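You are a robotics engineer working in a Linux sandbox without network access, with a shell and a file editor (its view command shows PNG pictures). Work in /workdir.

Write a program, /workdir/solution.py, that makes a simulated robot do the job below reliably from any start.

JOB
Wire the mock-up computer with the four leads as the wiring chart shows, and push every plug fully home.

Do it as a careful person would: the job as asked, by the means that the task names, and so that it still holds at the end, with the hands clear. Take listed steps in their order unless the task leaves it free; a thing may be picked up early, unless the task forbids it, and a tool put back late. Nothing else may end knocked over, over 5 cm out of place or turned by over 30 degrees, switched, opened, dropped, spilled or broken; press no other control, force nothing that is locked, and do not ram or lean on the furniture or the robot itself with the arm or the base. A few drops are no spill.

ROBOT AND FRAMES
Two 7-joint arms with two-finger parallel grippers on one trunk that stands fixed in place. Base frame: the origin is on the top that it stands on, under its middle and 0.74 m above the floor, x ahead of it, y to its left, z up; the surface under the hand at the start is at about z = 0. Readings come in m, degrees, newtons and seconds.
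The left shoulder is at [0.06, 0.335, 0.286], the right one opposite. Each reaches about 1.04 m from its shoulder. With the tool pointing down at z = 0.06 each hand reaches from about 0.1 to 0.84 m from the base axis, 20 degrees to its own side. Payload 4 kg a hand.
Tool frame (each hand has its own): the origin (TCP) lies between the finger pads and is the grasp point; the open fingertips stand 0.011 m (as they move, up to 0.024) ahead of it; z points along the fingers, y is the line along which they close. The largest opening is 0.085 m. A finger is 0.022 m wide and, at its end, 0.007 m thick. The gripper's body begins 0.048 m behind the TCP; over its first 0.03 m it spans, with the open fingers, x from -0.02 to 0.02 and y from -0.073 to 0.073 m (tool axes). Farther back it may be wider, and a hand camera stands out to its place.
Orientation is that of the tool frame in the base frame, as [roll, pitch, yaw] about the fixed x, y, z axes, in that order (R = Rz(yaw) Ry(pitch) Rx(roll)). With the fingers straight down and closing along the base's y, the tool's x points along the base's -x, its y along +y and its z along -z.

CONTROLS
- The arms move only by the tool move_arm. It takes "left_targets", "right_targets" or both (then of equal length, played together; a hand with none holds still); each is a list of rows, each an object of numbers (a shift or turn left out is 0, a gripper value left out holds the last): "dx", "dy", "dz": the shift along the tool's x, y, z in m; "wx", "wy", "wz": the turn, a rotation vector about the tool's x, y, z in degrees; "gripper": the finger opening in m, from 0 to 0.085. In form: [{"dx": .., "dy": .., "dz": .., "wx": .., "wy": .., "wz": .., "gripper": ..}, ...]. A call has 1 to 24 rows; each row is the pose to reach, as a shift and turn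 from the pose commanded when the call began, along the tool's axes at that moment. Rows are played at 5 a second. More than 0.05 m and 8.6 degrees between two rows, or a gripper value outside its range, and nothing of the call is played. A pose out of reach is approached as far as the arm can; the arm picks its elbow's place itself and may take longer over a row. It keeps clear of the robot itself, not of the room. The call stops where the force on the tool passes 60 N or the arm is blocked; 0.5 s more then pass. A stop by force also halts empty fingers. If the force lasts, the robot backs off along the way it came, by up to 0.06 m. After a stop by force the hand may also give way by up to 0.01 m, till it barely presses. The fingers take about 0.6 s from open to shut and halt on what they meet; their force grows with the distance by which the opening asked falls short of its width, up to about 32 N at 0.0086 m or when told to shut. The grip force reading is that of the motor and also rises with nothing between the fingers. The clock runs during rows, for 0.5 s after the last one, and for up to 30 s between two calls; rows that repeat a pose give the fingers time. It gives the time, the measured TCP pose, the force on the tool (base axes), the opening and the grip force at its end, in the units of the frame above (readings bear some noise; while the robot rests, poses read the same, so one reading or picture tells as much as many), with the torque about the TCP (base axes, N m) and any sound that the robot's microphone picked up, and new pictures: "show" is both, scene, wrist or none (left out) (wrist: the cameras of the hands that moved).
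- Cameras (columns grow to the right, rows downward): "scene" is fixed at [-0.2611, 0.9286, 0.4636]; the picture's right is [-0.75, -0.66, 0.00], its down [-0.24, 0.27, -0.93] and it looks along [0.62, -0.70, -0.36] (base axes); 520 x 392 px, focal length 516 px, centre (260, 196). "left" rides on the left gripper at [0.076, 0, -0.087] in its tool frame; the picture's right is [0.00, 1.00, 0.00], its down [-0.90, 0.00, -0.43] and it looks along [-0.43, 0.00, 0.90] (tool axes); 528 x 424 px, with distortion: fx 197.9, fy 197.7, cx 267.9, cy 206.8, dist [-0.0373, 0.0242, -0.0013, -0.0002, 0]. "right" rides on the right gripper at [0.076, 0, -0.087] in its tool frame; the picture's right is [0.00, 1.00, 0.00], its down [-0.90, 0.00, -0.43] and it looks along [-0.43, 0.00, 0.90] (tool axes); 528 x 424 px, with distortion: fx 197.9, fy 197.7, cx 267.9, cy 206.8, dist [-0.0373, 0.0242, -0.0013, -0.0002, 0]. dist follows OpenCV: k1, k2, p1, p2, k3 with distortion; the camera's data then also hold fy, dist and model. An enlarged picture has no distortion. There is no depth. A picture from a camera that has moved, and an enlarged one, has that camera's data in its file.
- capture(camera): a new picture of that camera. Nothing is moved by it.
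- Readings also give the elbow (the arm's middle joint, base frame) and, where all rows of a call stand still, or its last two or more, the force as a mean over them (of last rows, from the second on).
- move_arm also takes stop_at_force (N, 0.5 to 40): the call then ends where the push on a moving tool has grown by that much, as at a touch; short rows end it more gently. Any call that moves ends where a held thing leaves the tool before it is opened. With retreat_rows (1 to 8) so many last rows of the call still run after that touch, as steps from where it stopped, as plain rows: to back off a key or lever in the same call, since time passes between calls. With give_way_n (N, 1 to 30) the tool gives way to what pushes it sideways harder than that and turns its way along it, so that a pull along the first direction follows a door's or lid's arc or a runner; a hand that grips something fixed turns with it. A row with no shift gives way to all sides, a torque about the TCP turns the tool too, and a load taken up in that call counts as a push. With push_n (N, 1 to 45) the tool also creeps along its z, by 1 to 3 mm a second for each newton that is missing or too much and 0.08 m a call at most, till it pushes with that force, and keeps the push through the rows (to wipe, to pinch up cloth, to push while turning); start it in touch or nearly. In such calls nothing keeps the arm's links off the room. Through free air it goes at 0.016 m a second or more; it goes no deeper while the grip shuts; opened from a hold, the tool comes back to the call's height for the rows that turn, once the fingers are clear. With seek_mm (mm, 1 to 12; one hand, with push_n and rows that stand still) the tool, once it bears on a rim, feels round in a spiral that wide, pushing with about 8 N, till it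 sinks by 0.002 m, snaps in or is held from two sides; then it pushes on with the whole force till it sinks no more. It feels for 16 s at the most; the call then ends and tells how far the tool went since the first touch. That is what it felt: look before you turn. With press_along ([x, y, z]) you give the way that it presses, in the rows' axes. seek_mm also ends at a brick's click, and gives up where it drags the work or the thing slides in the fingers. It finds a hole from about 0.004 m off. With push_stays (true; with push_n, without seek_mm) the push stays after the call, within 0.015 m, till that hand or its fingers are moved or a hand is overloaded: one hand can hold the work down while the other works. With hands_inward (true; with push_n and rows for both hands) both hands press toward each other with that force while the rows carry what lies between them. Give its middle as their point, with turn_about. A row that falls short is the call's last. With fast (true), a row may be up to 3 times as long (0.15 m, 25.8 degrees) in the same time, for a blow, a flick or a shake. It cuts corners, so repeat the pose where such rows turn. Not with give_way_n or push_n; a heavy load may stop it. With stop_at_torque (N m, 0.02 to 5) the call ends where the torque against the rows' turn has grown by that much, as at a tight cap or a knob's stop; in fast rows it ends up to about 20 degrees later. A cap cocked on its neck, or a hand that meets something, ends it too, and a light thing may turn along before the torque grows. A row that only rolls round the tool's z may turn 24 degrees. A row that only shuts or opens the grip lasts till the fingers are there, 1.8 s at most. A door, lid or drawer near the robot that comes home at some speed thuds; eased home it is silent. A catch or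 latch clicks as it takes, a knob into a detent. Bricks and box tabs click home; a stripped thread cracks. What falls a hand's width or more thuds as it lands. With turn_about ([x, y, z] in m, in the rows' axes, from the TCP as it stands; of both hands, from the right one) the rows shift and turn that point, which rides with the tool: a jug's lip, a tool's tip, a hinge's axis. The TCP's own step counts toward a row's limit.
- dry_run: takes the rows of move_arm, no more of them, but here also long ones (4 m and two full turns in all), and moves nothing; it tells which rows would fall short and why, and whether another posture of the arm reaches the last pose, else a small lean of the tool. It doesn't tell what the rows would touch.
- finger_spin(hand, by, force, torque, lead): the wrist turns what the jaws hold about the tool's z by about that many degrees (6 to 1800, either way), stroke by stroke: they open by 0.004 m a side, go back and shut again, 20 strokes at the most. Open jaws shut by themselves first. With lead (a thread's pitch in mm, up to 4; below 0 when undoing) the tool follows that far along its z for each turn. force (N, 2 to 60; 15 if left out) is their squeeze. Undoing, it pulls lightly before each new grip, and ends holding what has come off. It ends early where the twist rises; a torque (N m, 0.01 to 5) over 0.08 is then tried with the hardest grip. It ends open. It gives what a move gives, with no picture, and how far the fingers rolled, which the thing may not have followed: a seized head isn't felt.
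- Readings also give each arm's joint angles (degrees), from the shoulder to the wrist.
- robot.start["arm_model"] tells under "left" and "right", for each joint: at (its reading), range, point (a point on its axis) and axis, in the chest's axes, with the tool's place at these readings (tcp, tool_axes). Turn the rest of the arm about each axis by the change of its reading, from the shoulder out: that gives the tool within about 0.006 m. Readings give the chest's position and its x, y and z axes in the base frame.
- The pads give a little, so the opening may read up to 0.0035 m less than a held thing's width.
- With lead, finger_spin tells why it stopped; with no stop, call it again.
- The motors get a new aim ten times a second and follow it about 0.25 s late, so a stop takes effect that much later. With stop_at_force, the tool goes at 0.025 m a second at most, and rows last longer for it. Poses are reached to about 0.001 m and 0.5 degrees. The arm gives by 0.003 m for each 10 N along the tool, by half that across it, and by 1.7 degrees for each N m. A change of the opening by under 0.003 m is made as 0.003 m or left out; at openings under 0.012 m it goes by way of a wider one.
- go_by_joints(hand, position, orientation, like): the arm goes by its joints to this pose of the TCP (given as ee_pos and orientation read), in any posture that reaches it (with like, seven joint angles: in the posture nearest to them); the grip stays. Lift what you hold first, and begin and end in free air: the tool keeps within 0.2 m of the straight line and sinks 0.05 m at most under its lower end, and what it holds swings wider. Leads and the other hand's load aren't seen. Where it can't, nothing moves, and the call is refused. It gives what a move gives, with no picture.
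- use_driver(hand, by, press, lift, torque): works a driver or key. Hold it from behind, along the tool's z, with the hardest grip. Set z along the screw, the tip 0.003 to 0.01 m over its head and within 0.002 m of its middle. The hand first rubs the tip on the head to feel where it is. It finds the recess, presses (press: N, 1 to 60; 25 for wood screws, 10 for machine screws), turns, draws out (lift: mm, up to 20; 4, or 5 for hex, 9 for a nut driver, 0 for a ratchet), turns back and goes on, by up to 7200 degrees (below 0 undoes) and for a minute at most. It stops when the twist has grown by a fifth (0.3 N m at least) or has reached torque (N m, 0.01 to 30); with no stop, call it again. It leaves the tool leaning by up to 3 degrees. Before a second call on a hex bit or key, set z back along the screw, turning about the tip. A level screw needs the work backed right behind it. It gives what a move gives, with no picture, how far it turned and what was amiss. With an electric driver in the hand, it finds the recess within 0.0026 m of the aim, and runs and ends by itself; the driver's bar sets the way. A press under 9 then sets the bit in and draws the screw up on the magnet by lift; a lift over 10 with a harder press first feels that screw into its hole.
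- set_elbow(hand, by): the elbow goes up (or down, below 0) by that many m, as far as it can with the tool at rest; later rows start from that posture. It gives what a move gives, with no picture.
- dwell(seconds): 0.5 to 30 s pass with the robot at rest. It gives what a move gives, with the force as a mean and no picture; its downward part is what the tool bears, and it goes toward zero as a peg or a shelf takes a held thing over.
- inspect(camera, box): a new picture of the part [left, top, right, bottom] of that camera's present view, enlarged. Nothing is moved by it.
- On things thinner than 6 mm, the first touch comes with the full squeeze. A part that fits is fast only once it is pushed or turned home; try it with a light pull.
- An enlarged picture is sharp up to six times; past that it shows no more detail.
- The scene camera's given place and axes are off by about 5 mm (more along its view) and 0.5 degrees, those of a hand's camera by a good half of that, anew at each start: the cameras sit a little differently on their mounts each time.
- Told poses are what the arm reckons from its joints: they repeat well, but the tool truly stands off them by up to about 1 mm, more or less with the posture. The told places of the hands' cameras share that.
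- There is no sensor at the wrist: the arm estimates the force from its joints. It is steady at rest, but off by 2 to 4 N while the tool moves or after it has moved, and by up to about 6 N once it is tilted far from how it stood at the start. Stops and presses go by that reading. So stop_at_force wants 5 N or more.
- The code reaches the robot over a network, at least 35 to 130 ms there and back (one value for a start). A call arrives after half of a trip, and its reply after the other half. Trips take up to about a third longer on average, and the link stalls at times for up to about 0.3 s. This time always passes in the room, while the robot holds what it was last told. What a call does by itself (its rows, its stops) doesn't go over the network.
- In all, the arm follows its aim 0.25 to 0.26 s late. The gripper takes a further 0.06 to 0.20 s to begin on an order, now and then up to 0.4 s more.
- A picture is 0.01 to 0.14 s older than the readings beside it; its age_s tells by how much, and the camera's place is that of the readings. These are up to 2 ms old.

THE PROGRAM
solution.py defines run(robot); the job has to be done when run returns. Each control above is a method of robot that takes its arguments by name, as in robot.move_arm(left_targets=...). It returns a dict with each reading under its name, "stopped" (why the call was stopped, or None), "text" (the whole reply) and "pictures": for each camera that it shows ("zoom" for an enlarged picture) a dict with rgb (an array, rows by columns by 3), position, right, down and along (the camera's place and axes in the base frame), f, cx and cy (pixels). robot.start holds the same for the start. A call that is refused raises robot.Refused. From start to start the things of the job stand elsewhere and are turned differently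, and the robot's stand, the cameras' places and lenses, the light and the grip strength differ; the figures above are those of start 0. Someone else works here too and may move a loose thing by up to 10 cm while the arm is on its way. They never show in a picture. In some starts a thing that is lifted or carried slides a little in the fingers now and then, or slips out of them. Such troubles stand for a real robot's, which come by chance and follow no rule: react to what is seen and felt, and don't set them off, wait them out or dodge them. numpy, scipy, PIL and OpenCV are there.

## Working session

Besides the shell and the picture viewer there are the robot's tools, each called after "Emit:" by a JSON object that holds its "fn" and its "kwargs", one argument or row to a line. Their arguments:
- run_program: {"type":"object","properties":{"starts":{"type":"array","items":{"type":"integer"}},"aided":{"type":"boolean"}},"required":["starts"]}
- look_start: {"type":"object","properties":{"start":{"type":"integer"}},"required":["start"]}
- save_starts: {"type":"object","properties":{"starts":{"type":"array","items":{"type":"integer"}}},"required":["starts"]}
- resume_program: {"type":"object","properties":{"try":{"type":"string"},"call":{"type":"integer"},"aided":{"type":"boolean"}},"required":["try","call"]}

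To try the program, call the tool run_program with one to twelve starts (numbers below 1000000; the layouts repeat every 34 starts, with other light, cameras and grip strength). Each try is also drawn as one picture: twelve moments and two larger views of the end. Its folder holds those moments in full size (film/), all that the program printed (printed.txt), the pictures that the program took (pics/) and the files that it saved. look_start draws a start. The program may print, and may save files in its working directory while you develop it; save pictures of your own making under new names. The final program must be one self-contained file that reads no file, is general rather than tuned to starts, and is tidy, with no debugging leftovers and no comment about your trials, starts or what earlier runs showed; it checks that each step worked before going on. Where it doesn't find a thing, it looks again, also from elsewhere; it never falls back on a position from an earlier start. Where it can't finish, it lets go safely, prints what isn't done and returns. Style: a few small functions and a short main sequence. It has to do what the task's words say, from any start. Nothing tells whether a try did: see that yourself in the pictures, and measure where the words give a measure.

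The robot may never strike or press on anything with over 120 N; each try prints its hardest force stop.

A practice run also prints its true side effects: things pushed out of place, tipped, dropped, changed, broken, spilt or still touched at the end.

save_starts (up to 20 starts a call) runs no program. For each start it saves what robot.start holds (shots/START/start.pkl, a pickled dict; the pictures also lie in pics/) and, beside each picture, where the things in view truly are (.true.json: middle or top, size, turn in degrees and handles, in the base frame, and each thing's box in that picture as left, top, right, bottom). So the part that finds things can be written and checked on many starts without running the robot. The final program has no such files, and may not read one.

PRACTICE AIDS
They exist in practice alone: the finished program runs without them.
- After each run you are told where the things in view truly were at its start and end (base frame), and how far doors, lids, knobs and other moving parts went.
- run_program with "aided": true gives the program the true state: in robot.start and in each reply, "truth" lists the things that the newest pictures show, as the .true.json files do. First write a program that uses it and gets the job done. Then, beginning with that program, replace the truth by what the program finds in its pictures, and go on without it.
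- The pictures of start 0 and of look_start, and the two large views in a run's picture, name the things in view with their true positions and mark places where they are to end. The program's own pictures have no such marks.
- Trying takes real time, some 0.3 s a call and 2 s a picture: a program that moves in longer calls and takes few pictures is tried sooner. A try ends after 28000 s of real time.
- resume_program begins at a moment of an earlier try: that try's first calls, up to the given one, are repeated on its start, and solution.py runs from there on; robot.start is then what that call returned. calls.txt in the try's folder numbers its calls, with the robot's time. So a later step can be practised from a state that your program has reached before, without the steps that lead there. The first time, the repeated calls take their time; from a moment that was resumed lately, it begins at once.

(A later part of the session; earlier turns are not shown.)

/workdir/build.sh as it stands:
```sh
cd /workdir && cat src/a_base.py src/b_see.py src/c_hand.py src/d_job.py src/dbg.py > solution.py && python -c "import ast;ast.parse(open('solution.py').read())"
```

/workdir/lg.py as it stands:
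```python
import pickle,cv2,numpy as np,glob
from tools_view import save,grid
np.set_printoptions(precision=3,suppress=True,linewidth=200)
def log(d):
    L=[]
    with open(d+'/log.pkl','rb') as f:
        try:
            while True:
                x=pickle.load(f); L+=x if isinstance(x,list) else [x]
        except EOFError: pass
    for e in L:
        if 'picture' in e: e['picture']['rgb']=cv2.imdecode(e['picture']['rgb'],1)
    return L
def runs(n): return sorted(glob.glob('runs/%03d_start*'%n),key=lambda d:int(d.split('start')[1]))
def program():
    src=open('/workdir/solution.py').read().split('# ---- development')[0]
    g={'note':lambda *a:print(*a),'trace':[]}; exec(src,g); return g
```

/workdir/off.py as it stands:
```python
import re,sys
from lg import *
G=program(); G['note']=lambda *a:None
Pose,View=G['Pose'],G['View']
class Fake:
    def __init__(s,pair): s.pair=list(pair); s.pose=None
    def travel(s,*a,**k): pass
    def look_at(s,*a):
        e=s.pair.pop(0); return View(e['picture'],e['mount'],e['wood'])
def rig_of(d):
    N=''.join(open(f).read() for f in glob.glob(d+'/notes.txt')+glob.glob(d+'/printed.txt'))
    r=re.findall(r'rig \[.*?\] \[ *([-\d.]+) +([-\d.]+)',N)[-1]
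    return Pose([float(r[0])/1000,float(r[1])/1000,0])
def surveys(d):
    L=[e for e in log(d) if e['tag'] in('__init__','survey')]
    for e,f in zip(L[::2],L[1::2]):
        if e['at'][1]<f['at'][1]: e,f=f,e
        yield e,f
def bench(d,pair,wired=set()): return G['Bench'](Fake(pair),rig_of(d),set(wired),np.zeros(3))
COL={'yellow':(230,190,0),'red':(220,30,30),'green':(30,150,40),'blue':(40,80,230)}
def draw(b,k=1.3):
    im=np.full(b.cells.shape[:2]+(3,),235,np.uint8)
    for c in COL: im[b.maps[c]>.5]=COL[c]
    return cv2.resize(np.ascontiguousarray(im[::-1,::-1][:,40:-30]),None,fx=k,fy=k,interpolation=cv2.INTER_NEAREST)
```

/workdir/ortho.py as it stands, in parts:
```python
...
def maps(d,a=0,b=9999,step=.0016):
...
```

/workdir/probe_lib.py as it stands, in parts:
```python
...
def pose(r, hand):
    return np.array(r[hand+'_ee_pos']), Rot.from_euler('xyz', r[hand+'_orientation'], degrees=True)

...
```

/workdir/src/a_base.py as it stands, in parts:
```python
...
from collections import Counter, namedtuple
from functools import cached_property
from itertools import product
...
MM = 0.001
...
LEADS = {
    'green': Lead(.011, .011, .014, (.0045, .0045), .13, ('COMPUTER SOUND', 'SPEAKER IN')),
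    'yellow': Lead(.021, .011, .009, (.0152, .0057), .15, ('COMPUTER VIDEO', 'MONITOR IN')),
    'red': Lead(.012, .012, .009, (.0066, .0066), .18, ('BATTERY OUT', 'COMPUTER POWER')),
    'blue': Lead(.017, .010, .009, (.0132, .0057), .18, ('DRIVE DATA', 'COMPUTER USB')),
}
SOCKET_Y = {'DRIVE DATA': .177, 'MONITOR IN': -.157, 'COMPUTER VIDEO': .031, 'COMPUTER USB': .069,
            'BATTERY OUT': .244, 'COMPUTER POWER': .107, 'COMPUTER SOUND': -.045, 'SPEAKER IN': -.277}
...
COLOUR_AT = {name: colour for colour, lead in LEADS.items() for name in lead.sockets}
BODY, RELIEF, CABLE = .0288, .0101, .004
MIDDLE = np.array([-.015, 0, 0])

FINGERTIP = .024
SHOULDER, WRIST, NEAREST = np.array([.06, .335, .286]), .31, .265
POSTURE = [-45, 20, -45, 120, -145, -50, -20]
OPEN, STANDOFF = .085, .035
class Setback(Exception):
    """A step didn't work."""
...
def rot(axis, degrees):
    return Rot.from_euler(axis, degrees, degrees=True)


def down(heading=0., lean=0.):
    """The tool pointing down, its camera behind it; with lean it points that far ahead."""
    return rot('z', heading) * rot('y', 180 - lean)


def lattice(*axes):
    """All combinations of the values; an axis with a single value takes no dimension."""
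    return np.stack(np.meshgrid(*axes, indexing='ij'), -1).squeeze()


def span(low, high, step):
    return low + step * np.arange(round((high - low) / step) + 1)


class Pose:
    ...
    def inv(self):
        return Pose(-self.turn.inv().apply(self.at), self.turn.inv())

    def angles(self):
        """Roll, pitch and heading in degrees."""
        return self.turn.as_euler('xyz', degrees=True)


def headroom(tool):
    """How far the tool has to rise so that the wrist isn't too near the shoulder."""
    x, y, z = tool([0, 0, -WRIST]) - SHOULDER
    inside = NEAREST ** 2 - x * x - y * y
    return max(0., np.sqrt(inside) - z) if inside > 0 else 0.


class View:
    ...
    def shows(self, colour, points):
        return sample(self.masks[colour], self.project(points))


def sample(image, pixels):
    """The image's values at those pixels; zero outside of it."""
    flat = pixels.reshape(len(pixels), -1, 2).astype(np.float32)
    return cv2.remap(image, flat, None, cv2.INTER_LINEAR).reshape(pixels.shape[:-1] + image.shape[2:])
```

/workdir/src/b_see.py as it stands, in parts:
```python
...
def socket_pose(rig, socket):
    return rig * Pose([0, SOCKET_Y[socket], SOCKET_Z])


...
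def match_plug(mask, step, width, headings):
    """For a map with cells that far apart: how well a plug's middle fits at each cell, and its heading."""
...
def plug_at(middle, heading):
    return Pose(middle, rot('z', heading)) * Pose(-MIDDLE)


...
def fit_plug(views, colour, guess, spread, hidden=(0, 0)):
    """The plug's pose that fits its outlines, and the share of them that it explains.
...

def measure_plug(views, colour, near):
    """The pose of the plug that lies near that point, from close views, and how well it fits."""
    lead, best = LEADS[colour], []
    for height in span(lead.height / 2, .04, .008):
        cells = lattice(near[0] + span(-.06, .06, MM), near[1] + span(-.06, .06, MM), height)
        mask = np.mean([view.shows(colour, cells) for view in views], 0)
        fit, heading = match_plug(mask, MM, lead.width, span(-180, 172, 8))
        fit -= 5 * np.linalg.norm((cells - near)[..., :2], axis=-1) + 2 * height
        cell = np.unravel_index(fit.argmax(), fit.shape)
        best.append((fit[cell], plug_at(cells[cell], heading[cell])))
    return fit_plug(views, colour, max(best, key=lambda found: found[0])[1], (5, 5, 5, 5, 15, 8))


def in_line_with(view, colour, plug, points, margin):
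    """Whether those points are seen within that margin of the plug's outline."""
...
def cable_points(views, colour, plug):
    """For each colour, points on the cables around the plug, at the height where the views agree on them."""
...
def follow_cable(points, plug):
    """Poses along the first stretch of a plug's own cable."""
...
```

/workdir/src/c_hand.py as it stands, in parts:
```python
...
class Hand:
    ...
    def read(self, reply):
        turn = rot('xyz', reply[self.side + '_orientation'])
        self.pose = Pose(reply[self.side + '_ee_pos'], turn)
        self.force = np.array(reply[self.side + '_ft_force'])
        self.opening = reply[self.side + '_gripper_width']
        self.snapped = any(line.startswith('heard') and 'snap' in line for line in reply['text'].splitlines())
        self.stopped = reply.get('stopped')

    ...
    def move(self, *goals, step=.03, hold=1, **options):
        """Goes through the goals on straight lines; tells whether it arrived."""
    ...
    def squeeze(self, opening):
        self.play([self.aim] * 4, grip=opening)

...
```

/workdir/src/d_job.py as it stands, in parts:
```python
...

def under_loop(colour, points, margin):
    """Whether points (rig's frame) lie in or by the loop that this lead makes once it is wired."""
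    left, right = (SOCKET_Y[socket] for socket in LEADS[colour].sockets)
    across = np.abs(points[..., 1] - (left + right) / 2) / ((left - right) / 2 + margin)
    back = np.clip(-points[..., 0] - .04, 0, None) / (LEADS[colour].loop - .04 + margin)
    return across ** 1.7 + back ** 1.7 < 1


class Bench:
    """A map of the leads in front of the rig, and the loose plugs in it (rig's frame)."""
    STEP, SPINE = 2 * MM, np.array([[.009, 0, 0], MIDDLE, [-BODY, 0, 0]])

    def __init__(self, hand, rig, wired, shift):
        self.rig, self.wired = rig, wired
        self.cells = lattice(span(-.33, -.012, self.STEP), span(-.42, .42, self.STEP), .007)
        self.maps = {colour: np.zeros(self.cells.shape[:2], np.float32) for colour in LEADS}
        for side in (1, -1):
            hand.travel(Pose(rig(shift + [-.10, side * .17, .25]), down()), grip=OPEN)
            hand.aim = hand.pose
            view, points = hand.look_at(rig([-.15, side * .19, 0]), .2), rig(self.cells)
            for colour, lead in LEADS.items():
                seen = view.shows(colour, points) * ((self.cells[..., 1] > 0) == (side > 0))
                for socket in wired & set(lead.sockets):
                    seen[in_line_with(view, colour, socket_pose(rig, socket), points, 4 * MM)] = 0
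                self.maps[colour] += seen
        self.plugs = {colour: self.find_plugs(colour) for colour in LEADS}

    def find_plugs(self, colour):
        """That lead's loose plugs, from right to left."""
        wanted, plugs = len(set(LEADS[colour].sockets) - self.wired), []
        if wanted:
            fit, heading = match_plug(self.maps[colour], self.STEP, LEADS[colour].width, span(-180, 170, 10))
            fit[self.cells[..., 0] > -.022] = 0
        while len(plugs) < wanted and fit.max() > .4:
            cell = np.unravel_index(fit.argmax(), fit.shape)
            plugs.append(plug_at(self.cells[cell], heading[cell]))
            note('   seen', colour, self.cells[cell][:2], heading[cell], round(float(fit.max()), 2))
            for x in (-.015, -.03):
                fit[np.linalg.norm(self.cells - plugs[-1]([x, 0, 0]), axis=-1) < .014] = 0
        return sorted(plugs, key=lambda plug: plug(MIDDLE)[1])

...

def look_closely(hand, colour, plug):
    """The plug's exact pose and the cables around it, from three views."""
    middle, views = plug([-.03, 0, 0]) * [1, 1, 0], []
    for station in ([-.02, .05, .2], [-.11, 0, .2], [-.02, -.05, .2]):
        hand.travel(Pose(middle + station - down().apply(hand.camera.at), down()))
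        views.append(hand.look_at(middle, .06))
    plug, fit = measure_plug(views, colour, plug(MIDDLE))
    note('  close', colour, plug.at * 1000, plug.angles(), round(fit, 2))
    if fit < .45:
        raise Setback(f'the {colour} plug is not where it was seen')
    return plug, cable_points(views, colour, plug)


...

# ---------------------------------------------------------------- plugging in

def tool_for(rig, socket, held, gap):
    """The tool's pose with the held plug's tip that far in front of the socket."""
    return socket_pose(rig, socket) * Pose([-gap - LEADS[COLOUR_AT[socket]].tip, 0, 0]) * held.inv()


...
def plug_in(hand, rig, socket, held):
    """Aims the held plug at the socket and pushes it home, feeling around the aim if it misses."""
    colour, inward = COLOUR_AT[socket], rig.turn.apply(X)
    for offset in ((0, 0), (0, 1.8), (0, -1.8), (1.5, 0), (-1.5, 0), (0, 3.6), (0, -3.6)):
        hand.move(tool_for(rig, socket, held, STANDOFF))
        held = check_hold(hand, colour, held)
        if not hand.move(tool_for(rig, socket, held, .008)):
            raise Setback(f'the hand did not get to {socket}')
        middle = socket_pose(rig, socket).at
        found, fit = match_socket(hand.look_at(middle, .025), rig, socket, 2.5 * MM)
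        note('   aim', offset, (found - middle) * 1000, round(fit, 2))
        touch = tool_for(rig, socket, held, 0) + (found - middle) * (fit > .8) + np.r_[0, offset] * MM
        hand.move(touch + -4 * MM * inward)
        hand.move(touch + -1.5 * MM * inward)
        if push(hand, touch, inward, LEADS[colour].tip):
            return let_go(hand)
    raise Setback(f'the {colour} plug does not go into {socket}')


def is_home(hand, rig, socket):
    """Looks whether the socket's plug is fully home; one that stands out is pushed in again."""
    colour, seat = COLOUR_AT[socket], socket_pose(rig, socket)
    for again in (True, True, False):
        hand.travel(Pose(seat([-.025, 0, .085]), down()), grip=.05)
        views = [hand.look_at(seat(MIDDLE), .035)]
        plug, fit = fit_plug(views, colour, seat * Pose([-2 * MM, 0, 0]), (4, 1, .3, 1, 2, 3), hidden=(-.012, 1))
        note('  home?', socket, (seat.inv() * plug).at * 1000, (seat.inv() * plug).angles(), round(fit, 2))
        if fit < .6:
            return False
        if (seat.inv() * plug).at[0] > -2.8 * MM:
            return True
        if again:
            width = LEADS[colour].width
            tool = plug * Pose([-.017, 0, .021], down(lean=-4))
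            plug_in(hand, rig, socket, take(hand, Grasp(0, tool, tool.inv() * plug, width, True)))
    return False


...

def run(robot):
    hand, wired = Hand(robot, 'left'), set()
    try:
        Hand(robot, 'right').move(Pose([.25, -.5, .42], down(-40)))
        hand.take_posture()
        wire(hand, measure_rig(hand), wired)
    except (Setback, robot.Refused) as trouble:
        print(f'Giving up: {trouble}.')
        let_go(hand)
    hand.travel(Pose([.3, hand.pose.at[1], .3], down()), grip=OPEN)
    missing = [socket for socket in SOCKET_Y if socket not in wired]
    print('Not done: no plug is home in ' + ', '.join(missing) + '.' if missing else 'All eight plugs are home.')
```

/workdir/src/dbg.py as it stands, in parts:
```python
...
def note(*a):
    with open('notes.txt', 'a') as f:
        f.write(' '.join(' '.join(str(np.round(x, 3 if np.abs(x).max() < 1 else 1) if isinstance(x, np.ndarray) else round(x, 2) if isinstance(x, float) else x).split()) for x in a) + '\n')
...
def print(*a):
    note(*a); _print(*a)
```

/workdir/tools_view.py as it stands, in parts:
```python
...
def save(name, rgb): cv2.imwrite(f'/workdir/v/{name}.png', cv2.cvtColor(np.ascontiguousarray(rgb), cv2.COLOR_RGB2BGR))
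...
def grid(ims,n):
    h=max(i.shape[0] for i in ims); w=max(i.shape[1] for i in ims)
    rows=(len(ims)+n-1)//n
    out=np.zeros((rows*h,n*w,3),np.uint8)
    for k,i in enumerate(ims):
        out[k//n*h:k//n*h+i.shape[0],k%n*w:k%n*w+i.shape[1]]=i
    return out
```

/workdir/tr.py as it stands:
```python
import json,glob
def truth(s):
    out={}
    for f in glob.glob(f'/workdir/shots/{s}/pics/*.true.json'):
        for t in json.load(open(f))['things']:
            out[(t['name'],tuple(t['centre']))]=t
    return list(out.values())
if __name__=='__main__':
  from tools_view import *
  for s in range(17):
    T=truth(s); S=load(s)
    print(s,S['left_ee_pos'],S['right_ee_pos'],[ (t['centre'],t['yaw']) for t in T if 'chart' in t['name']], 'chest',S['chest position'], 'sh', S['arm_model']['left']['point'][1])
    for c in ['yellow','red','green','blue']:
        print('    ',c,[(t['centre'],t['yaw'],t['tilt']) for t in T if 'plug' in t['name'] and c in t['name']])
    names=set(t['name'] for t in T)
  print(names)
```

View /workdir/v/s.png

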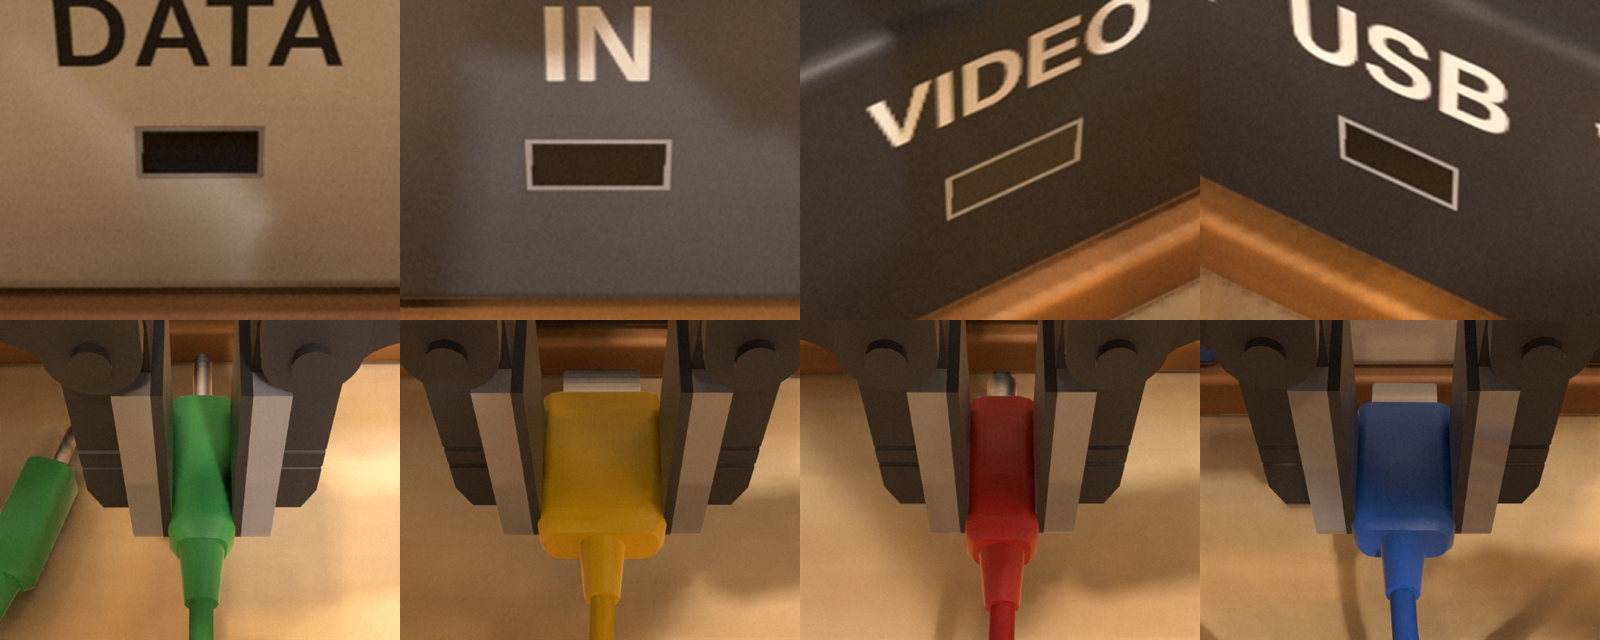

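```bash
cd /workdir && cp src/d_job.py src/d_job_v1.py && python - <<'E'
old=open('src/d_job.py').read()
head=old[:old.index('def under_loop')]
push=old[old.index('# ---------------------------------------------------------------- plugging in'):old.index('def is_home')]
tail=old[old.index('def run(robot)'):]
bench='''def under_loop(colour, points, margin):
    """Whether points (rig's frame) lie in or by the loop that this lead makes once it is wired."""
    left, right = (SOCKET_Y[socket] for socket in LEADS[colour].sockets)
    across = np.abs(points[..., 1] - (left + right) / 2) / ((left - right) / 2 + margin)
    back = np.clip(-points[..., 0] - .04, 0, None) / (LEADS[colour].loop - .04 + margin)
    return across ** 1.7 + back ** 1.7 < 1


def grown(mask, cells):
    return cv2.dilate(np.uint8(mask > .5), cv2.getStructuringElement(cv2.MORPH_ELLIPSE, (2 * cells + 1,) * 2))


class Bench:
    """A map of the leads in front of the rig, and the loose plugs in it (rig's frame)."""
    STEP = 2 * MM

    def __init__(self, hand, rig, wired, shift):
        self.rig, self.wired = rig, wired
        self.cells = lattice(span(-.35, -.012, self.STEP), span(-.42, .42, self.STEP), .006)
        self.maps = {colour: np.zeros(self.cells.shape[:2], np.float32) for colour in LEADS}
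        for side in (1, -1):
            hand.travel(Pose(rig(shift + [-.10, side * .17, .25]), down()), grip=OPEN)
            hand.aim = hand.pose
            view, points = hand.look_at(rig([-.15, side * .19, 0]), .2), rig(self.cells)
            for colour, lead in LEADS.items():
                seen = view.shows(colour, points) * ((self.cells[..., 1] > 0) == (side > 0))
                for socket in wired & set(lead.sockets):
                    seen[in_line_with(view, colour, socket_pose(rig, socket), points, 4 * MM)] = 0
                self.maps[colour] += seen
        self.plugs = {colour: self.find_plugs(colour) for colour in LEADS}
        self.loose = [colour for colour in LEADS if len(self.empty(colour)) == 2]

    def empty(self, colour):
        return [socket for socket in LEADS[colour].sockets if socket not in self.wired]

    def find_plugs(self, colour):
        wanted, plugs = len(self.empty(colour)), []
        if wanted:
            fit, heading = match_plug(self.maps[colour], self.STEP, LEADS[colour].width, span(-180, 170, 10))
            fit[self.cells[..., 0] > -.022] = 0
        while len(plugs) < wanted and fit.max() > .4:
            cell = np.unravel_index(fit.argmax(), fit.shape)
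            plugs.append(plug_at(self.cells[cell], heading[cell]))
            note('   seen', colour, self.cells[cell][:2], heading[cell], round(float(fit.max()), 2))
            for x in (-.015, -.03):
                fit[np.linalg.norm(self.cells - plugs[-1]([x, 0, 0]), axis=-1) < .014] = 0
        return plugs

    def side_of(self, colour, plug):
        """A lead is bent like a hairpin: 1 for its left plug, -1 for its right one."""
        rest = [other.at for other in self.plugs[colour] if other is not plug] or self.cells[self.maps[colour] > .5]
        return 1 if plug.inv()(rest)[:, 1].mean() < 0 else -1

    def crosses(self, top, below):
        """Whether the one lead is seen to cut the other one in pieces."""
        _, pieces, sizes, _ = cv2.connectedComponentsWithStats(np.uint8(self.maps[below] > .5))
        _, joints = cv2.connectedComponents(grown(self.maps[top], 2) & grown(self.maps[below], 6))
        both = (pieces > 0) & (joints > 0) & (sizes[pieces, cv2.CC_STAT_AREA] >= 8)
        return len(set(zip(joints[both], pieces[both]))) > len(set(joints[both]))

    def on_top_of(self, colour):
        return [other for other in self.loose
                if other != colour and self.crosses(other, colour) and not self.crosses(colour, other)]

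    def in_the_way(self, colour):
        """The loose leads that lie on this one, or of which it would cover every plug once it is wired."""
        covered = [other for other in self.loose if other != colour and self.plugs[other]
                   and all(under_loop(colour, plug(SPINE), .025).any() for plug in self.plugs[other])]
        return list(dict.fromkeys(self.on_top_of(colour) + covered))

    def clutter(self, colours, points):
        """For each set of points, the share of them that those leads take up."""
        taken = np.float32(sum(self.maps[colour] for colour in colours) + np.zeros(self.cells.shape[:2]))
        return sample(taken, (points - self.cells[0, 0])[..., 1::-1] / self.STEP).mean(1)

    def awkward(self, colour, spots, heading):
        """How awkward it is to pick a plug from each of those spots: near the robot, or among cables."""
        x, y, _ = self.rig(spots).T
        cost = 4 * np.clip(.28 - np.hypot(x - SHOULDER[0], y - SHOULDER[1]), 0, None)
        cost += 4 * np.clip(.22 - np.hypot(x, y), 0, None)
        for size in (.018, .03):
            patch = rot('z', heading).apply(lattice(span(-size, size, 3 * MM), span(-size, size, 3 * MM), 0).reshape(-1, 3))
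            cost += self.clutter(set(LEADS) - {colour}, spots[:, None] + patch)
        return cost

    def landing(self, colour, socket, side):
        """The cost of the best spot for a lead's second plug while its first goes into that socket, and the spot."""
        offsets = lattice(span(-.12, -.07, .01), span(.04, .14, .01), 0).reshape(-1, 3)
        spots = offsets * [1, -side, 1] + SOCKET_Y[socket] * Y
        cost = self.awkward(colour, spots, -30 * side) + np.linalg.norm(offsets - [-.08, .07, 0], axis=1)
        return cost.min(), spots[cost.argmin()]

    def free_spot(self, colour, plug, heading):
        """A pose nearby where that plug is easier to pick up."""
        lead, start = LEADS[colour], plug(MIDDLE)
        spots = lattice(span(-.18, -.06, .01), span(-.27, .3, .01), lead.height / 2).reshape(-1, 3)
        cost = np.abs(np.linalg.norm(spots - start, axis=1) - .03) + self.awkward(colour, spots, heading)
        ends = [other(MIDDLE) for other in self.plugs[colour]]
        ends += [[-.03, SOCKET_Y[socket], 0] for socket in self.wired & set(lead.sockets)]
        for end in ends:
            if np.linalg.norm(end - start) > .015:
                gap = np.linalg.norm(spots - end, axis=1)
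                cost += 20 * np.clip(.055 - gap, 0, None) + (gap > .24)
        return plug_at(spots[cost.argmin()], heading)

    def parking_spot(self, colour, plug, side):
        """A pose for that plug where its whole lead lies clear of the robot, the loose leads and the loops to come."""
        spots = lattice(span(-.26, -.06, .01), span(-.3, .3, .01), LEADS[colour].height / 2).reshape(-1, 3)
        hairpin = lattice(span(-.185, .025, .005), -side * span(-.013, LEGS + .013, .005), 0).reshape(-1, 3)
        others, choices = [other for other in LEADS if other != colour], []
        for heading in (0, -25, 25, -50, 50, -75, 75):
            turn = rot('z', heading)
            area = spots[:, None] + turn.apply(hairpin)
            cost = abs(heading) / 400 + .2 * np.linalg.norm(spots - plug(MIDDLE), axis=1)
            cost += np.minimum(.5, 50 * self.clutter(set(others) & set(self.loose), area))
            cost += 3 * ((np.abs(area[..., 1]) > .32) | (area[..., 0] > -.035)).any(1)
            for foot in FEET:
                cost += 3 * (np.linalg.norm(area - self.rig.inv()(foot), axis=-1) < .09).any(1)
            for end in (spots, spots + turn.apply([0, -side * LEGS, 0])):
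                cost += self.awkward(colour, end, heading) / 2
                for other, margin in product(others, (.025, .045)):
                    if self.empty(other):
                        cost += .2 * under_loop(other, end[:, None] + turn.apply(SPINE - MIDDLE), margin).any(1)
            choices.append((cost.min(), plug_at(spots[cost.argmin()], heading)))
        note('   parking cost', min(c[0] for c in choices))
        return min(choices, key=lambda choice: choice[0])[1]


def look_closely(hand, colour, plug):
    """The plug's exact pose and the cables around it, from three views."""
    middle, views = plug([-.03, 0, 0]) * [1, 1, 0], []
    for station in ([-.02, .05, .2], [-.11, 0, .2], [-.02, -.05, .2]):
        hand.travel(Pose(middle + station - down().apply(hand.camera.at), down()))
        views.append(hand.look_at(middle, .06))
    plug, fit = measure_plug(views, colour, plug(MIDDLE))
    note('  close', colour, plug.at * 1000, plug.angles(), round(fit, 2))
    if fit < .45:
        raise Setback(f'the {colour} plug is not where it was seen')
    return plug, cable_points(views, colour, plug)


# ---------------------------------------------------------------- picking up and putting down

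Grasp = namedtuple('Grasp', 'cost tool held width direct')


def hits_rig(rig, wired, tool, opening):
    """Whether the hand would touch the rig there, or on its way down a plug that is already wired."""
    corners = np.r_[lattice((-.011, .011), (-.007 - opening / 2, .007 + opening / 2), (FINGERTIP, -.01)).reshape(-1, 3),
                    lattice((-.02, .02), (-.06, .06), -.045).reshape(-1, 3),
                    lattice((-.04, .10), (-.04, .04), -.08).reshape(-1, 3)]
    tool = rig.inv() * tool
    x, _, z = tool(corners).T
    if ((x > -.016) & (z < .018) | (x > -.003) & (z < .067) | (x > .035) & (z < .14)).any():
        return True
    across = [SOCKET_Y[socket] + side * LEADS[COLOUR_AT[socket]].width / 2 for socket in wired for side in (1, -1)]
    x, y, z = tool.inv()(lattice(span(-.045, 0, .015), across, (.01, .025, .04)).reshape(-1, 3)).T
    return ((np.abs(x) < .018) & (np.abs(y) < opening / 2 + .016 + .7 * np.clip(.012 - z, 0, None))).any()


def grasp_at(hold, width, about, lean, tilt, raised):
    """The tool's pose for a grip there, leaning along the plug and tilted across it."""
    on_body, slope = width > CABLE, np.radians(lean)
    depth = ((2.5 - 2 * raised) * MM if on_body else 2 * MM) - .011 * abs(np.sin(slope))
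    back = np.clip(-.029 * np.tan(slope), 0, .009) * (about == 0)
    tool = hold * Pose([-back, 0, -depth], rot('x', tilt) * down(about, lean)) * Pose([0, 0, -FINGERTIP])
    tips = lattice((-.011, .011), (-.011 - width / 2, .011 + width / 2), FINGERTIP)
    return tool + Z * max(0, MM - tool(tips)[..., 2].min())


def plan_grasp(bench, colour, plug, cables, socket, by_cable):
    """The best grasp: on the body, fit for plugging in if possible, else on a free stretch of the cable."""
    lead, best, options = LEADS[colour], Grasp(np.inf, *[None] * 4), []
    quarters, roll = divmod(plug.angles()[0] + 45, 90)
    best_tilt = np.sign(roll - 45) * 12 * (abs(roll - 45) > 28)
    plug = Pose(plug.at, rot('xyz', plug.angles() * [0, 1, 1]))
    holds = [(plug * Pose(MIDDLE), lead.height if quarters % 2 else lead.width, 10 * by_cable)]
    holds += [(hold, CABLE, 4 + .2 * index) for index, hold in enumerate(follow_cable(cables[colour], plug))]
    for (hold, width, cost), about, lean, tilt, raised in product(
            holds, (0, 180), range(-36, 37, 4), range(-12, 13, 4), (0, 1)):
        if width > CABLE or abs(tilt) < 5 and not raised:
            cost += about / 180 + .02 * abs(lean) + .1 * abs(tilt - best_tilt) + .3 * raised
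            options.append((cost, hold, width, about, lean, tilt, raised))
    for cost, hold, width, about, lean, tilt, raised in sorted(options, key=lambda option: option[0]):
        if cost >= best.cost:
            break
        tool, opening = grasp_at(hold, width, about, lean, tilt, raised), width + 8 * MM
        heading = (hold.angles()[2] + about + 180) % 360 - 180
        if (not -165 < heading < min(100, 95 + 100 * tool.at[1]) or headroom(tool)
                or hits_rig(bench.rig, bench.wired, tool, opening)):
            continue
        held = tool.inv() * plug * Pose([0, 0, 0], rot('x', tilt))
        direct = (width == lead.width and about == 0 and -18 < lean < 10
                  and not headroom(tool_for(bench.rig, socket, held, STANDOFF)))
        x, y, z = tool.inv()(np.concatenate([cables[c] for c in LEADS if width > CABLE or c != colour])).T
        touched = (np.abs(x) < .012) & (np.abs(y) < opening / 2 + 6 * MM) & (z < FINGERTIP + CABLE / 2)
        cost += .5 * touched.sum() + 2 * (not direct)
        if cost < best.cost:
            best, why = Grasp(cost, tool, held, width, direct), (about, lean, tilt, raised, int(touched.sum()))
    if best.tool: note('  grasp', best.cost, best.width * 1000, best.direct, why)
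    return best


def take(hand, grasp):
    """Grips the plug; tells where it sits in the tool's frame."""
    tool = grasp.tool
    above = tool + .015 * Z
    if not (hand.travel(tool + .09 * Z, grip=grasp.width + 8 * MM) and hand.move(above) and hand.move(above)):
        raise Setback('the hand did not get over the plug')
    hand.move(tool, step=5 * MM, stop_at_force=8)
    if hand.pose.at[2] - tool.at[2] > 2.5 * MM:
        raise Setback('something is in the way of the fingers')
    held = hand.pose.inv() * tool * grasp.held
    hand.squeeze(0)
    note('  took', round(hand.opening * 1000, 1), (held.at - grasp.held.at) * 1000)
    if not holding(hand, grasp.width):
        raise Setback('the fingers did not close on the plug')
    return Pose(held.at * [1, 0, 1] + grasp.held.at * Y, grasp.held.turn)


def holding(hand, width):
    return -3 * MM < hand.opening - width < 2.5 * MM


def aloft(tool):
    """The tool so high above that pose that a lead hangs clear. Far from the shoulder it leans outward."""
    outward = (tool.at - SHOULDER) * [1, 1, 0]
    reach = np.linalg.norm(outward)
    lean = Rot.from_rotvec(np.cross(outward / reach, Z) * np.clip(100 * (reach - .42), 0, 25), degrees=True)
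    return Pose([*tool.at[:2], .42], lean * down(tool.angles()[2] + 180))


def fly(hand, held, landing, side):
    """Lifts the whole lead by the held plug and lowers it until its other plug touches down at the landing."""
    ahead = (hand.pose * held).turn.apply(X) * .08
    ahead[0] = max(ahead[0], .28 - hand.pose.at[0])
    top, high = aloft(hand.pose + ahead), aloft(landing * Pose([.072, side * .067, 0]) * held.inv())
    if not (hand.move(hand.pose + .07 * Z) and hand.move(top, stop_at_force=12)):
        raise Setback('the lead did not come free')
    if not (hand.travel(high, hold=5) and hand.move(high + -.15 * Z, step=.02)):
        raise Setback('the lead did not get to its place')


def put_down(hand, spot, held, lift):
    """Carries what the hand holds to the spot, that far above the bench, and lowers it."""
    tool = spot * held.inv()
    hand.move(Pose(hand.pose.at + Z * max(0, tool.at[2] + lift - hand.pose.at[2]), hand.pose.turn))
    hand.travel(tool + lift * Z)
    hand.move(tool + min(lift, .015) * Z)
    hand.move(tool + MM * Z, step=5 * MM, stop_at_force=8)


def let_go(hand):
    """Opens the fingers a little and rises clear."""
    hand.squeeze(min(OPEN, hand.opening + 8 * MM))
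    hand.move(hand.pose + Z * np.clip(.13 - hand.pose.at[2], 0, None))


def park(hand, bench, colour, end, held):
    """Lays the whole lead down where it is in no other one's way."""
    spot = bench.rig * bench.parking_spot(colour, end.plug, end.side)
    note('  park', colour, (bench.rig.inv() * spot)(MIDDLE), spot.angles()[2], end.side)
    fly(hand, held, spot * Pose([0, -end.side * LEGS, 0]), end.side)
    put_down(hand, spot, held, .06)


def set_aside(hand, bench, colour, end, held):
    """Moves a plug to where it can be picked up well: lifted by its body, or dragged by its cable."""
    lead, heading, lift, roll = LEADS[colour], end.plug.angles()[2], 4 * MM, 0
    if end.grasp.width > CABLE:
        backwards = held.turn.apply(X)[0] > 0
        heading, lift = 30 if backwards else np.clip(heading, -30, 30), .06
        roll = 40 * end.side * (end.grasp.width != lead.width)
    spot = bench.free_spot(colour, end.plug, heading) * Pose([0, 0, 7 * MM * bool(roll)], rot('x', roll))
    note('  aside', colour, spot(MIDDLE), heading, lift, roll)
    put_down(hand, bench.rig * spot, held, lift)


'''
job='''def plug_in_socket(hand, rig, socket):
    """The pose of the plug that sticks in that socket, if there is one."""
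    colour, seat = COLOUR_AT[socket], socket_pose(rig, socket)
    for heading in (0, 20, -20):
        hand.travel(Pose(seat([-.025, 0, .085]), down(heading)), grip=.05)
        view = hand.look_at(seat(MIDDLE), .035)
        if view.shows(colour, seat(lattice(span(-.038, -.016, MM), span(-.003, .003, MM), 0))).mean() < .3:
            break
        for gap in (2 * MM, 9 * MM):
            plug, fit = fit_plug([view], colour, seat * Pose([-gap, 0, 0]), (4, 1, .3, 1, 2, 3), hidden=(-.012, 1))
            note('  home?', socket, (seat.inv() * plug).at * 1000, (seat.inv() * plug).angles(), round(fit, 2))
            if fit > .6:
                return plug
    return None


def is_home(hand, rig, socket):
    """Looks whether the socket's plug is fully home; one that stands out is pushed in again."""
    for again in (True, True, False):
        plug = plug_in_socket(hand, rig, socket)
        if plug is None or (socket_pose(rig, socket).inv() * plug).at[0] > -2.8 * MM:
            return plug is not None
        if again:
            tool = plug * Pose([-.017, 0, .021], down(lean=-4))
            grasp = Grasp(0, tool, tool.inv() * plug, LEADS[COLOUR_AT[socket]].width, True)
            with suppress(Setback):
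                plug_in(hand, rig, socket, take(hand, grasp))
            let_go(hand)
    return False


def connect(hand, bench, colour, end, held):
    """Takes the held plug to its socket and plugs it in; a lead's first plug brings the whole lead along."""
    rig = bench.rig
    if colour in bench.loose:
        _, landing = bench.landing(colour, end.socket, end.side)
        note('  landing', landing)
        fly(hand, held, rig * plug_at(landing, 0), end.side)
    clear = hand.pose + .07 * Z * (colour not in bench.loose)
    if not (hand.move(clear) and hand.travel(tool_for(rig, end.socket, held, STANDOFF) + .05 * Z)):
        raise Setback(f'the {colour} plug did not get to {end.socket}')
    plug_in(hand, rig, end.socket, held)


# ---------------------------------------------------------------- the job

End = namedtuple('End', 'plug side socket grasp')


def next_lead(bench, setbacks, parkings):
    """The lead to work on, and whether it only has to make way. One that gives trouble is put off."""
    unfinished = [colour for colour in LEADS if bench.empty(colour)]
    colour = min(unfinished, key=lambda colour: (setbacks[colour] // 4, colour in bench.loose,
                                                 len(bench.in_the_way(colour))))
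    for other in bench.in_the_way(colour):
        other = (bench.on_top_of(other) + [other])[0]
        if parkings[other] < 3:
            return other, True
    return colour, False


def choose_end(hand, bench, colour, attempt):
    """The lead's handiest plug, with its socket and a grasp. Each new attempt goes about it in another way."""
    sockets, ends, inspected = bench.empty(colour), [], []
    for plug in bench.plugs[colour]:
        side = bench.side_of(colour, plug)
        ends.append(End(plug, side, sockets[0 if side > 0 else -1], None))

    def cost(end):
        loops = [other for other in LEADS if other != colour and not bench.empty(other)]
        return (sum(under_loop(other, end.plug(SPINE), .015).any() for other in loops)
                + bench.awkward(colour, end.plug(MIDDLE)[None], end.plug.angles()[2])[0]
                + bench.landing(colour, end.socket, end.side)[0])

    for end in sorted(ends, key=cost, reverse=attempt % 2 == 1):
        plug, cables = look_closely(hand, colour, bench.rig * end.plug)
        grasp = plan_grasp(bench, colour, plug, cables, end.socket, by_cable=attempt % 4 == 3)
        if grasp.tool is not None:
            inspected.append(end._replace(plug=bench.rig.inv() * plug, grasp=grasp))
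        if grasp.cost < 1.2:
            break
    if not inspected:
        raise Setback(f'no {colour} plug is in sight and in reach')
    return min(inspected, key=lambda end: end.grasp.cost)


def work_on(hand, bench, colour, make_way, attempt):
    """One step for this lead: it is parked, or one of its plugs is laid ready or plugged in."""
    end = choose_end(hand, bench, colour, attempt)
    flies = colour in bench.loose and end.grasp.width > CABLE
    if end.grasp.direct and not make_way:
        step = connect
    elif flies and (make_way or abs(end.plug.angles()[2]) > 70 or end.grasp.width != LEADS[colour].width):
        step = park
    else:
        step = set_aside
    note('  ->', step.__name__, end.socket, end.side)
    held = take(hand, end.grasp)
    try:
        step(hand, bench, colour, end, held)
    except Setback:
        if hand.opening > 2 * MM and 'left the tool' not in (hand.stopped or ''):
            hand.move(hand.pose + X * min(0, -.06 - bench.rig.inv()(hand.pose.at)[0]))
            put_down(hand, bench.rig * bench.free_spot(colour, bench.rig.inv() * hand.pose * held, 0), held, .07)
        raise
    let_go(hand)
    if step is connect:
        if not is_home(hand, bench.rig, end.socket):
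            raise Setback(f'the {colour} plug did not stay in {end.socket}')
        bench.wired.add(end.socket)


def wire(hand, rig, wired):
    """Works through the leads, looking anew before each step, and checks every plug at the end."""
    setbacks, parkings = Counter(), Counter()
    shifts = np.array([(0, 0, 0), (-.05, .06, .03), (-.05, -.06, .03)])
    for _ in range(50):
        bench = Bench(hand, rig, wired, shifts[sum(setbacks.values()) % 3])
        colour, make_way = next_lead(bench, setbacks, parkings)
        note('==', colour, 'PARK' if make_way else 'WIRE', 'call', hand.robot.calls, 't', hand.robot.last['time'], {c: bench.in_the_way(c) for c in bench.loose})
        parkings[colour] += make_way
        try:
            work_on(hand, bench, colour, make_way, setbacks[colour])
        except Setback as setback:
            print(f'Trying again: {setback}.')
            setbacks[colour] += 1
            let_go(hand)
            wired |= {socket for socket in bench.empty(colour) if is_home(hand, rig, socket)}
        if len(wired) == len(SOCKET_Y):
            wired -= {socket for socket in sorted(wired, key=SOCKET_Y.get) if not is_home(hand, rig, socket)}
        if len(wired) == len(SOCKET_Y):
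            return


'''
push=push.replace("            return let_go(hand)\n","            return\n")
open('src/d_job.py','w').write(head+bench+push+job+tail)
a=open('src/a_base.py').read()
a=a.replace("from functools","from contextlib import suppress\nfrom functools")
a=a.replace("BODY, RELIEF, CABLE = .0288, .0101, .004\nMIDDLE = np.array([-.015, 0, 0])\n","BODY, RELIEF, CABLE, LEGS = .0288, .0101, .004, .064\nMIDDLE = np.array([-.015, 0, 0])\nSPINE = np.array([[.009, 0, 0], MIDDLE, [-BODY, 0, 0]])\n")
a=a.replace("POSTURE = [","FEET = np.array([[.06, .335, 0], [0, 0, 0], [.06, -.335, 0]])\nPOSTURE = [")
open('src/a_base.py','w').write(a)
b=open('src/b_see.py').read()
b=b.replace("""    return fit_plug(views, colour, max(best, key=lambda found: found[0])[1], (5, 5, 5, 5, 15, 8))
""","""    guess = max(best, key=lambda found: found[0])[1]
    fits = [fit_plug(views, colour, guess, (5, 5, 5, 5, 15, 8))]
    if fits[0][1] < .8:
        fits += [fit_plug(views, colour, guess * Pose([0, 0, 0], rot('x', roll)), (5, 5, 5, 15, 15, 8))
                 for roll in (-35, 35, -75, 75)]
    return max(fits, key=lambda found: found[1] + .05 * (found is fits[0]))
""")
open('src/b_see.py','w').write(b)
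E
sh build.sh && cat > t14.py <<'E'
from off import *
import time
for d in runs(17):
    L=[e for e in log(d) if e['tag']=='look_closely']
    N=[l.split() for l in open(d+'/notes.txt').read().replace('[',' ').replace(']',' ').splitlines() if l.startswith('close')]
    for k,n in enumerate(N):
        if float(n[-1])>.78: continue
        V=[View(e['picture'],e['mount'],e['wood']) for e in L[3*k:3*k+3]]
        v=np.array(n[2:8],float); p=Pose(v[:3]/1000,G['rot']('xyz',v[3:])); t=time.time()
        q,f=G['measure_plug'](V,n[1],p(G['MIDDLE']))
        T=min([t for t in L[3*k+2]['truth'] if 'plug' in t['name'] and n[1] in t['name']],key=lambda t:np.linalg.norm(np.array(t['centre'])-p.at))
        print(d[-7:],L[3*k]['call'],n[1],v[3:],n[-1],'->',q.angles().round(),round(f,2),((q(G['MIDDLE'])-T['centre'])*1000).round(1),T.get('foot_top_z'),round(time.time()-t,1))
E
python t14.py
```

```text
_start3 398 blue [ 33.8  15.4 -70.7] 0.4 -> [-89.   3. -78.] 0.94 [ 0.2 -0.3  0. ] [0.0, 0.019] 4.0
_start3 410 blue [ 33.5  15.5 -70.7] 0.4 -> [-89.   4. -78.] 0.96 [ 0.4 -0.5 -0.5] [0.0, 0.019] 4.3
_start3 422 blue [ 33.6  15.5 -70.6] 0.41 -> [-88.   3. -78.] 0.94 [ 0.2 -0.2  0.4] [0.0, 0.019] 4.3
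_start3 434 blue [ 33.5  15.6 -70.6] 0.42 -> [-89.   3. -78.] 0.95 [ 0.4 -0.2 -0. ] [0.0, 0.019] 4.0
_start3 446 blue [ 33.7  15.2 -70.8] 0.41 -> [-90.   3. -78.] 0.95 [ 0.2 -0.4  0.2] [0.0, 0.019] 4.1
_start3 458 blue [ 33.8  15.5 -70.6] 0.41 -> [ 92.   3. -78.] 0.93 [ 0.1 -0.2  0.6] [0.0, 0.019] 4.0
_start3 470 blue [ 33.8  15.6 -70.6] 0.42 -> [-89.   3. -78.] 0.95 [ 0.2 -0.4  0.1] [0.0, 0.019] 4.3
_start3 482 blue [ 33.7  15.7 -70.6] 0.42 -> [-89.   3. -78.] 0.93 [ 0.2 -0.5 -0. ] [0.0, 0.019] 4.3
_start3 494 blue [ 33.8  15.2 -70.8] 0.42 -> [-89.   3. -79.] 0.95 [ 0.1 -0.3  0.5] [0.0, 0.019] 4.1
_start3 506 blue [ 33.8  15.2 -70.8] 0.41 -> [ 91.   3. -78.] 0.94 [ 0.2 -0.3 -0.1] [0.0, 0.019] 4.1
start15 360 blue [ -36.6   10.2 -113.9] 0.35 -> [ -84.    1. -118.] 0.77 [ 0.6 -1.2 -1.2] [0.0, 0.017] 4.6
start15 372 blue [ -32.4    8.1 -115.1] 0.33 -> [ -86.    1. -118.] 0.79 [ 0.5 -1.1 -1.2] [0.0, 0.017] 5.1
start15 384 blue [   4.1    4.6 -113.3] 0.28 -> [  95.    1. -118.] 0.78 [ 0.5 -0.9 -1.2] [0.0, 0.017] 5.7
start15 396 blue [ -36.7   10.2 -114. ] 0.36 -> [ -85.    0. -118.] 0.75 [ 0.5 -1.  -0.8] [0.0, 0.017] 4.8
start15 408 blue [ -33.1    5.5 -116.8] 0.31 -> [  95.    2. -118.] 0.76 [ 0.6 -1.1 -1.3] [0.0, 0.017] 5.9
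start15 420 blue [ -34.5   10.6 -114.2] 0.34 -> [  95.    1. -118.] 0.79 [ 0.7 -0.9 -1.5] [0.0, 0.017] 4.4
start15 432 blue [ -34.9   10.5 -114.4] 0.33 -> [ -84.    1. -118.] 0.77 [ 0.7 -1.1 -1.5] [0.0, 0.017] 5.1
start15 444 blue [ -38.6    6.2 -115.8] 0.41 -> [  96.    2. -118.] 0.77 [ 0.6 -1.1 -1.1] [0.0, 0.017] 4.5
start15 456 blue [   9.4    5.  -112.1] 0.29 -> [ -85.    1. -118.] 0.79 [ 0.6 -1.1 -1.1] [0.0, 0.017] 5.0
start15 468 blue [ -38.2   10.5 -114.1] 0.39 -> [  96.    1. -118.] 0.74 [ 0.5 -1.2 -0.9] [0.0, 0.017] 5.6
start15 480 blue [ -35.9    5.3 -116.2] 0.37 -> [  96.    2. -118.] 0.77 [ 0.4 -1.1 -1.4] [0.0, 0.017] 4.4
start15 492 blue [ -37.7    8.7 -114.6] 0.33 -> [ -85.    1. -118.] 0.77 [ 0.6 -1.  -1.5] [0.0, 0.017] 4.3
start15 504 blue [ -34.7   11.7 -113.6] 0.33 -> [  95.    1. -118.] 0.78 [ 0.5 -1.1 -1. ] [0.0, 0.017] 4.3
start15 516 blue [ -38.7    5.6 -116. ] 0.4 -> [ -84.    2. -118.] 0.76 [ 0.5 -1.1 -1.3] [0.0, 0.017] 4.2
start25 401 red [-12.7  -1.7 -10.3] 0.66 -> [56.  1. -9.] 0.96 [-0.9  0.   0.7] [0.0, 0.017] 4.1
start25 422 red [-2.3 -0.6 22.1] 0.62 -> [-30.   0.  21.] 0.95 [-1.8 -0.4  0.9] [0.0, 0.017] 3.4
start25 443 red [ 4.1 -2.5 36.3] 0.71 -> [-38.   1.  35.] 0.94 [-1.6 -0.7 -0.2] [0.0, 0.017] 3.6
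```

```bash
cd /workdir && cat > sim.py <<'E'
from off import *
from tr import truth
from collections import Counter
import time
rot,plug_at,MIDDLE,LEADS,SY,span,lattice=[G[k] for k in 'rot plug_at MIDDLE LEADS SOCKET_Y span lattice'.split()]
G['note']=lambda *a: costs.append(round(a[1],2)) if 'parking' in a[0] else None
def hair(L,R):
    a=L([-.13,0,0]); b=R([-.13,0,0]); m=(a+b)/2; u=(a-b)/2; v=-(L.turn.apply([1,0,0]))*.06
    t=np.linspace(0,np.pi,12)[:,None]
    return np.r_[[L.at],m+u*np.cos(t)+v*np.sin(t),[R.at]]
def loop(c):
    l,r=[SY[s] for s in LEADS[c].sockets]; t=np.linspace(-1,1,30)
    return np.r_[[[0,r,0]],np.c_[-.04-(LEADS[c].loop-.04)*(1-abs(t)**1.7)**(1/1.7),(l+r)/2+t*(l-r)/2,0*t],[[0,l,0]]]
class Sim(G['Bench']):
    def __init__(s,rig,wired,state):
        s.rig,s.wired=rig,wired; s.cells=lattice(span(-.35,-.012,.002),span(-.42,.42,.002),.006)
        im=np.zeros(s.cells.shape[:2],np.uint8); px=lambda P:np.int32(((np.array(P)-s.cells[0,0])[...,1::-1]/.002).round())
        for c,pl in state.items():
            k=list(LEADS).index(c)+1
            cv2.polylines(im,[px(hair(*pl) if pl else loop(c))],False,k,2)
            for p in pl: cv2.fillConvexPoly(im,px(p([[0,w*LEADS[c].width/2,0] for w in (1,-1)]+[[-.029,w*LEADS[c].width/2,0] for w in(-1,1)])),k)
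        s.maps={c:np.float32(im==i+1) for i,c in enumerate(LEADS)}; s.plugs={c:list(state[c]) for c in LEADS}
        s.loose=[c for c in LEADS if state[c]]
ims=[]
for st in map(int,sys.argv[1:]):
    T=truth(st); c=([t['centre'] for t in T if 'wiring chart' in t['name']]+[[.598,.235]])[0]; rig=Pose([c[0]-.178,c[1],0])
    state={}; costs=[]
    order=sorted(LEADS,key=lambda c:max([t['centre'][2] for t in T if c in t['name'] and 'lead' in t['name']]+[0]))
    for c in order:
        P=[plug_at(np.array(t['centre'])-rig.at,t['yaw']+90) for t in T if c in t['name'] and 'plug' in t['name']]
        if len(P)==1: P.append(P[0]*Pose([0,.064,0]))
        state[c]=sorted(P,key=lambda p:-P[0].inv()(p.at)[1])
    if any(len(p)!=2 for p in state.values()): print(st,'incomplete'); continue
    wired=set(); par=Counter(); out=[]; t=time.time()
    while len(wired)<8:
        b=Sim(rig,wired,state); c,way=G['next_lead'](b,Counter(),par); pl=state.pop(c)
        if way:
            par[c]+=1; p=b.parking_spot(c,pl[0],1); state[c]=[p,p*Pose([0,-.064,0])]; out.append('p%s(%.2f)'%(c[0],costs[-1]))
            im=draw(Sim(rig,wired,state),.75); cv2.putText(im,'%d '%st+' '.join(o.split('(')[0] for o in out),(3,im.shape[0]-5),0,.45,(0,0,0),1); im[-1]=0; im[:,-1]=0
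        else: state[c]=[]; wired|=set(LEADS[c].sockets); out.append(c[0].upper())
    if par: ims.append(im)
    print(st,rig.at[:2].round(2),' '.join(out),round(time.time()-t))
save('s',grid(ims,6))
E
python sim.py $(seq 0 33)
```

```text
0 [0.42 0.38] B G Y R 0
1 [0.42 0.34] pb(0.08) G Y R B 2
2 [0.42 0.04] B G Y R 0
3 [0.42 0.04] B G pr(0.05) Y R 2
4 [0.42 0.24] pb(0.14) G Y R B 2
5 [0.42 0.04] R B G Y 0
6 [0.42 0.04] B G Y R 0
7 [0.42 0.18] B G Y R 0
8 [0.42 0.24] pb(0.13) G Y R B 2
9 [0.42 0.18] B G Y R 0
10 [0.42 0.24] B G Y R 0
11 [0.42 0.24] B G Y R 0
12 [0.42 0.04] Y R B G 0
13 [0.42 0.04] G Y R B 0
14 [0.47 0.18] B G Y R 0
15 [0.37 0.34] pb(0.23) G Y R B 2
16 [0.42 0.04] B G Y R 0
17 [0.42 0.04] B pr(0.05) G Y R 1
18 [0.42 0.04] G Y R B 0
19 [0.42 0.04] G Y R B 0
20 [0.42 0.04] B G Y R 0
21 [0.42 0.28] pb(0.12) G Y R B 2
22 [0.42 0.04] B G Y R 0
23 [0.42 0.04] Y R B G 0
24 [0.42 0.04] pb(0.01) G pr(0.03) Y R B 3
25 [0.37 0.18] pb(0.27) Y R G B 2
26 [0.42 0.04] pb(0.01) G Y R B 1
27 [0.42 0.28] B G Y R 0
28 [0.42 0.04] B G Y R 0
29 [0.42 0.04] pb(0.01) G Y R B 1
30 [0.42 0.04] B G Y R 0
31 [0.42 0.04] pb(0.03) G Y R B 2
32 [0.42 0.28] pb(0.11) G Y R B 2
33 [0.42 0.02] B G Y R 0
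```

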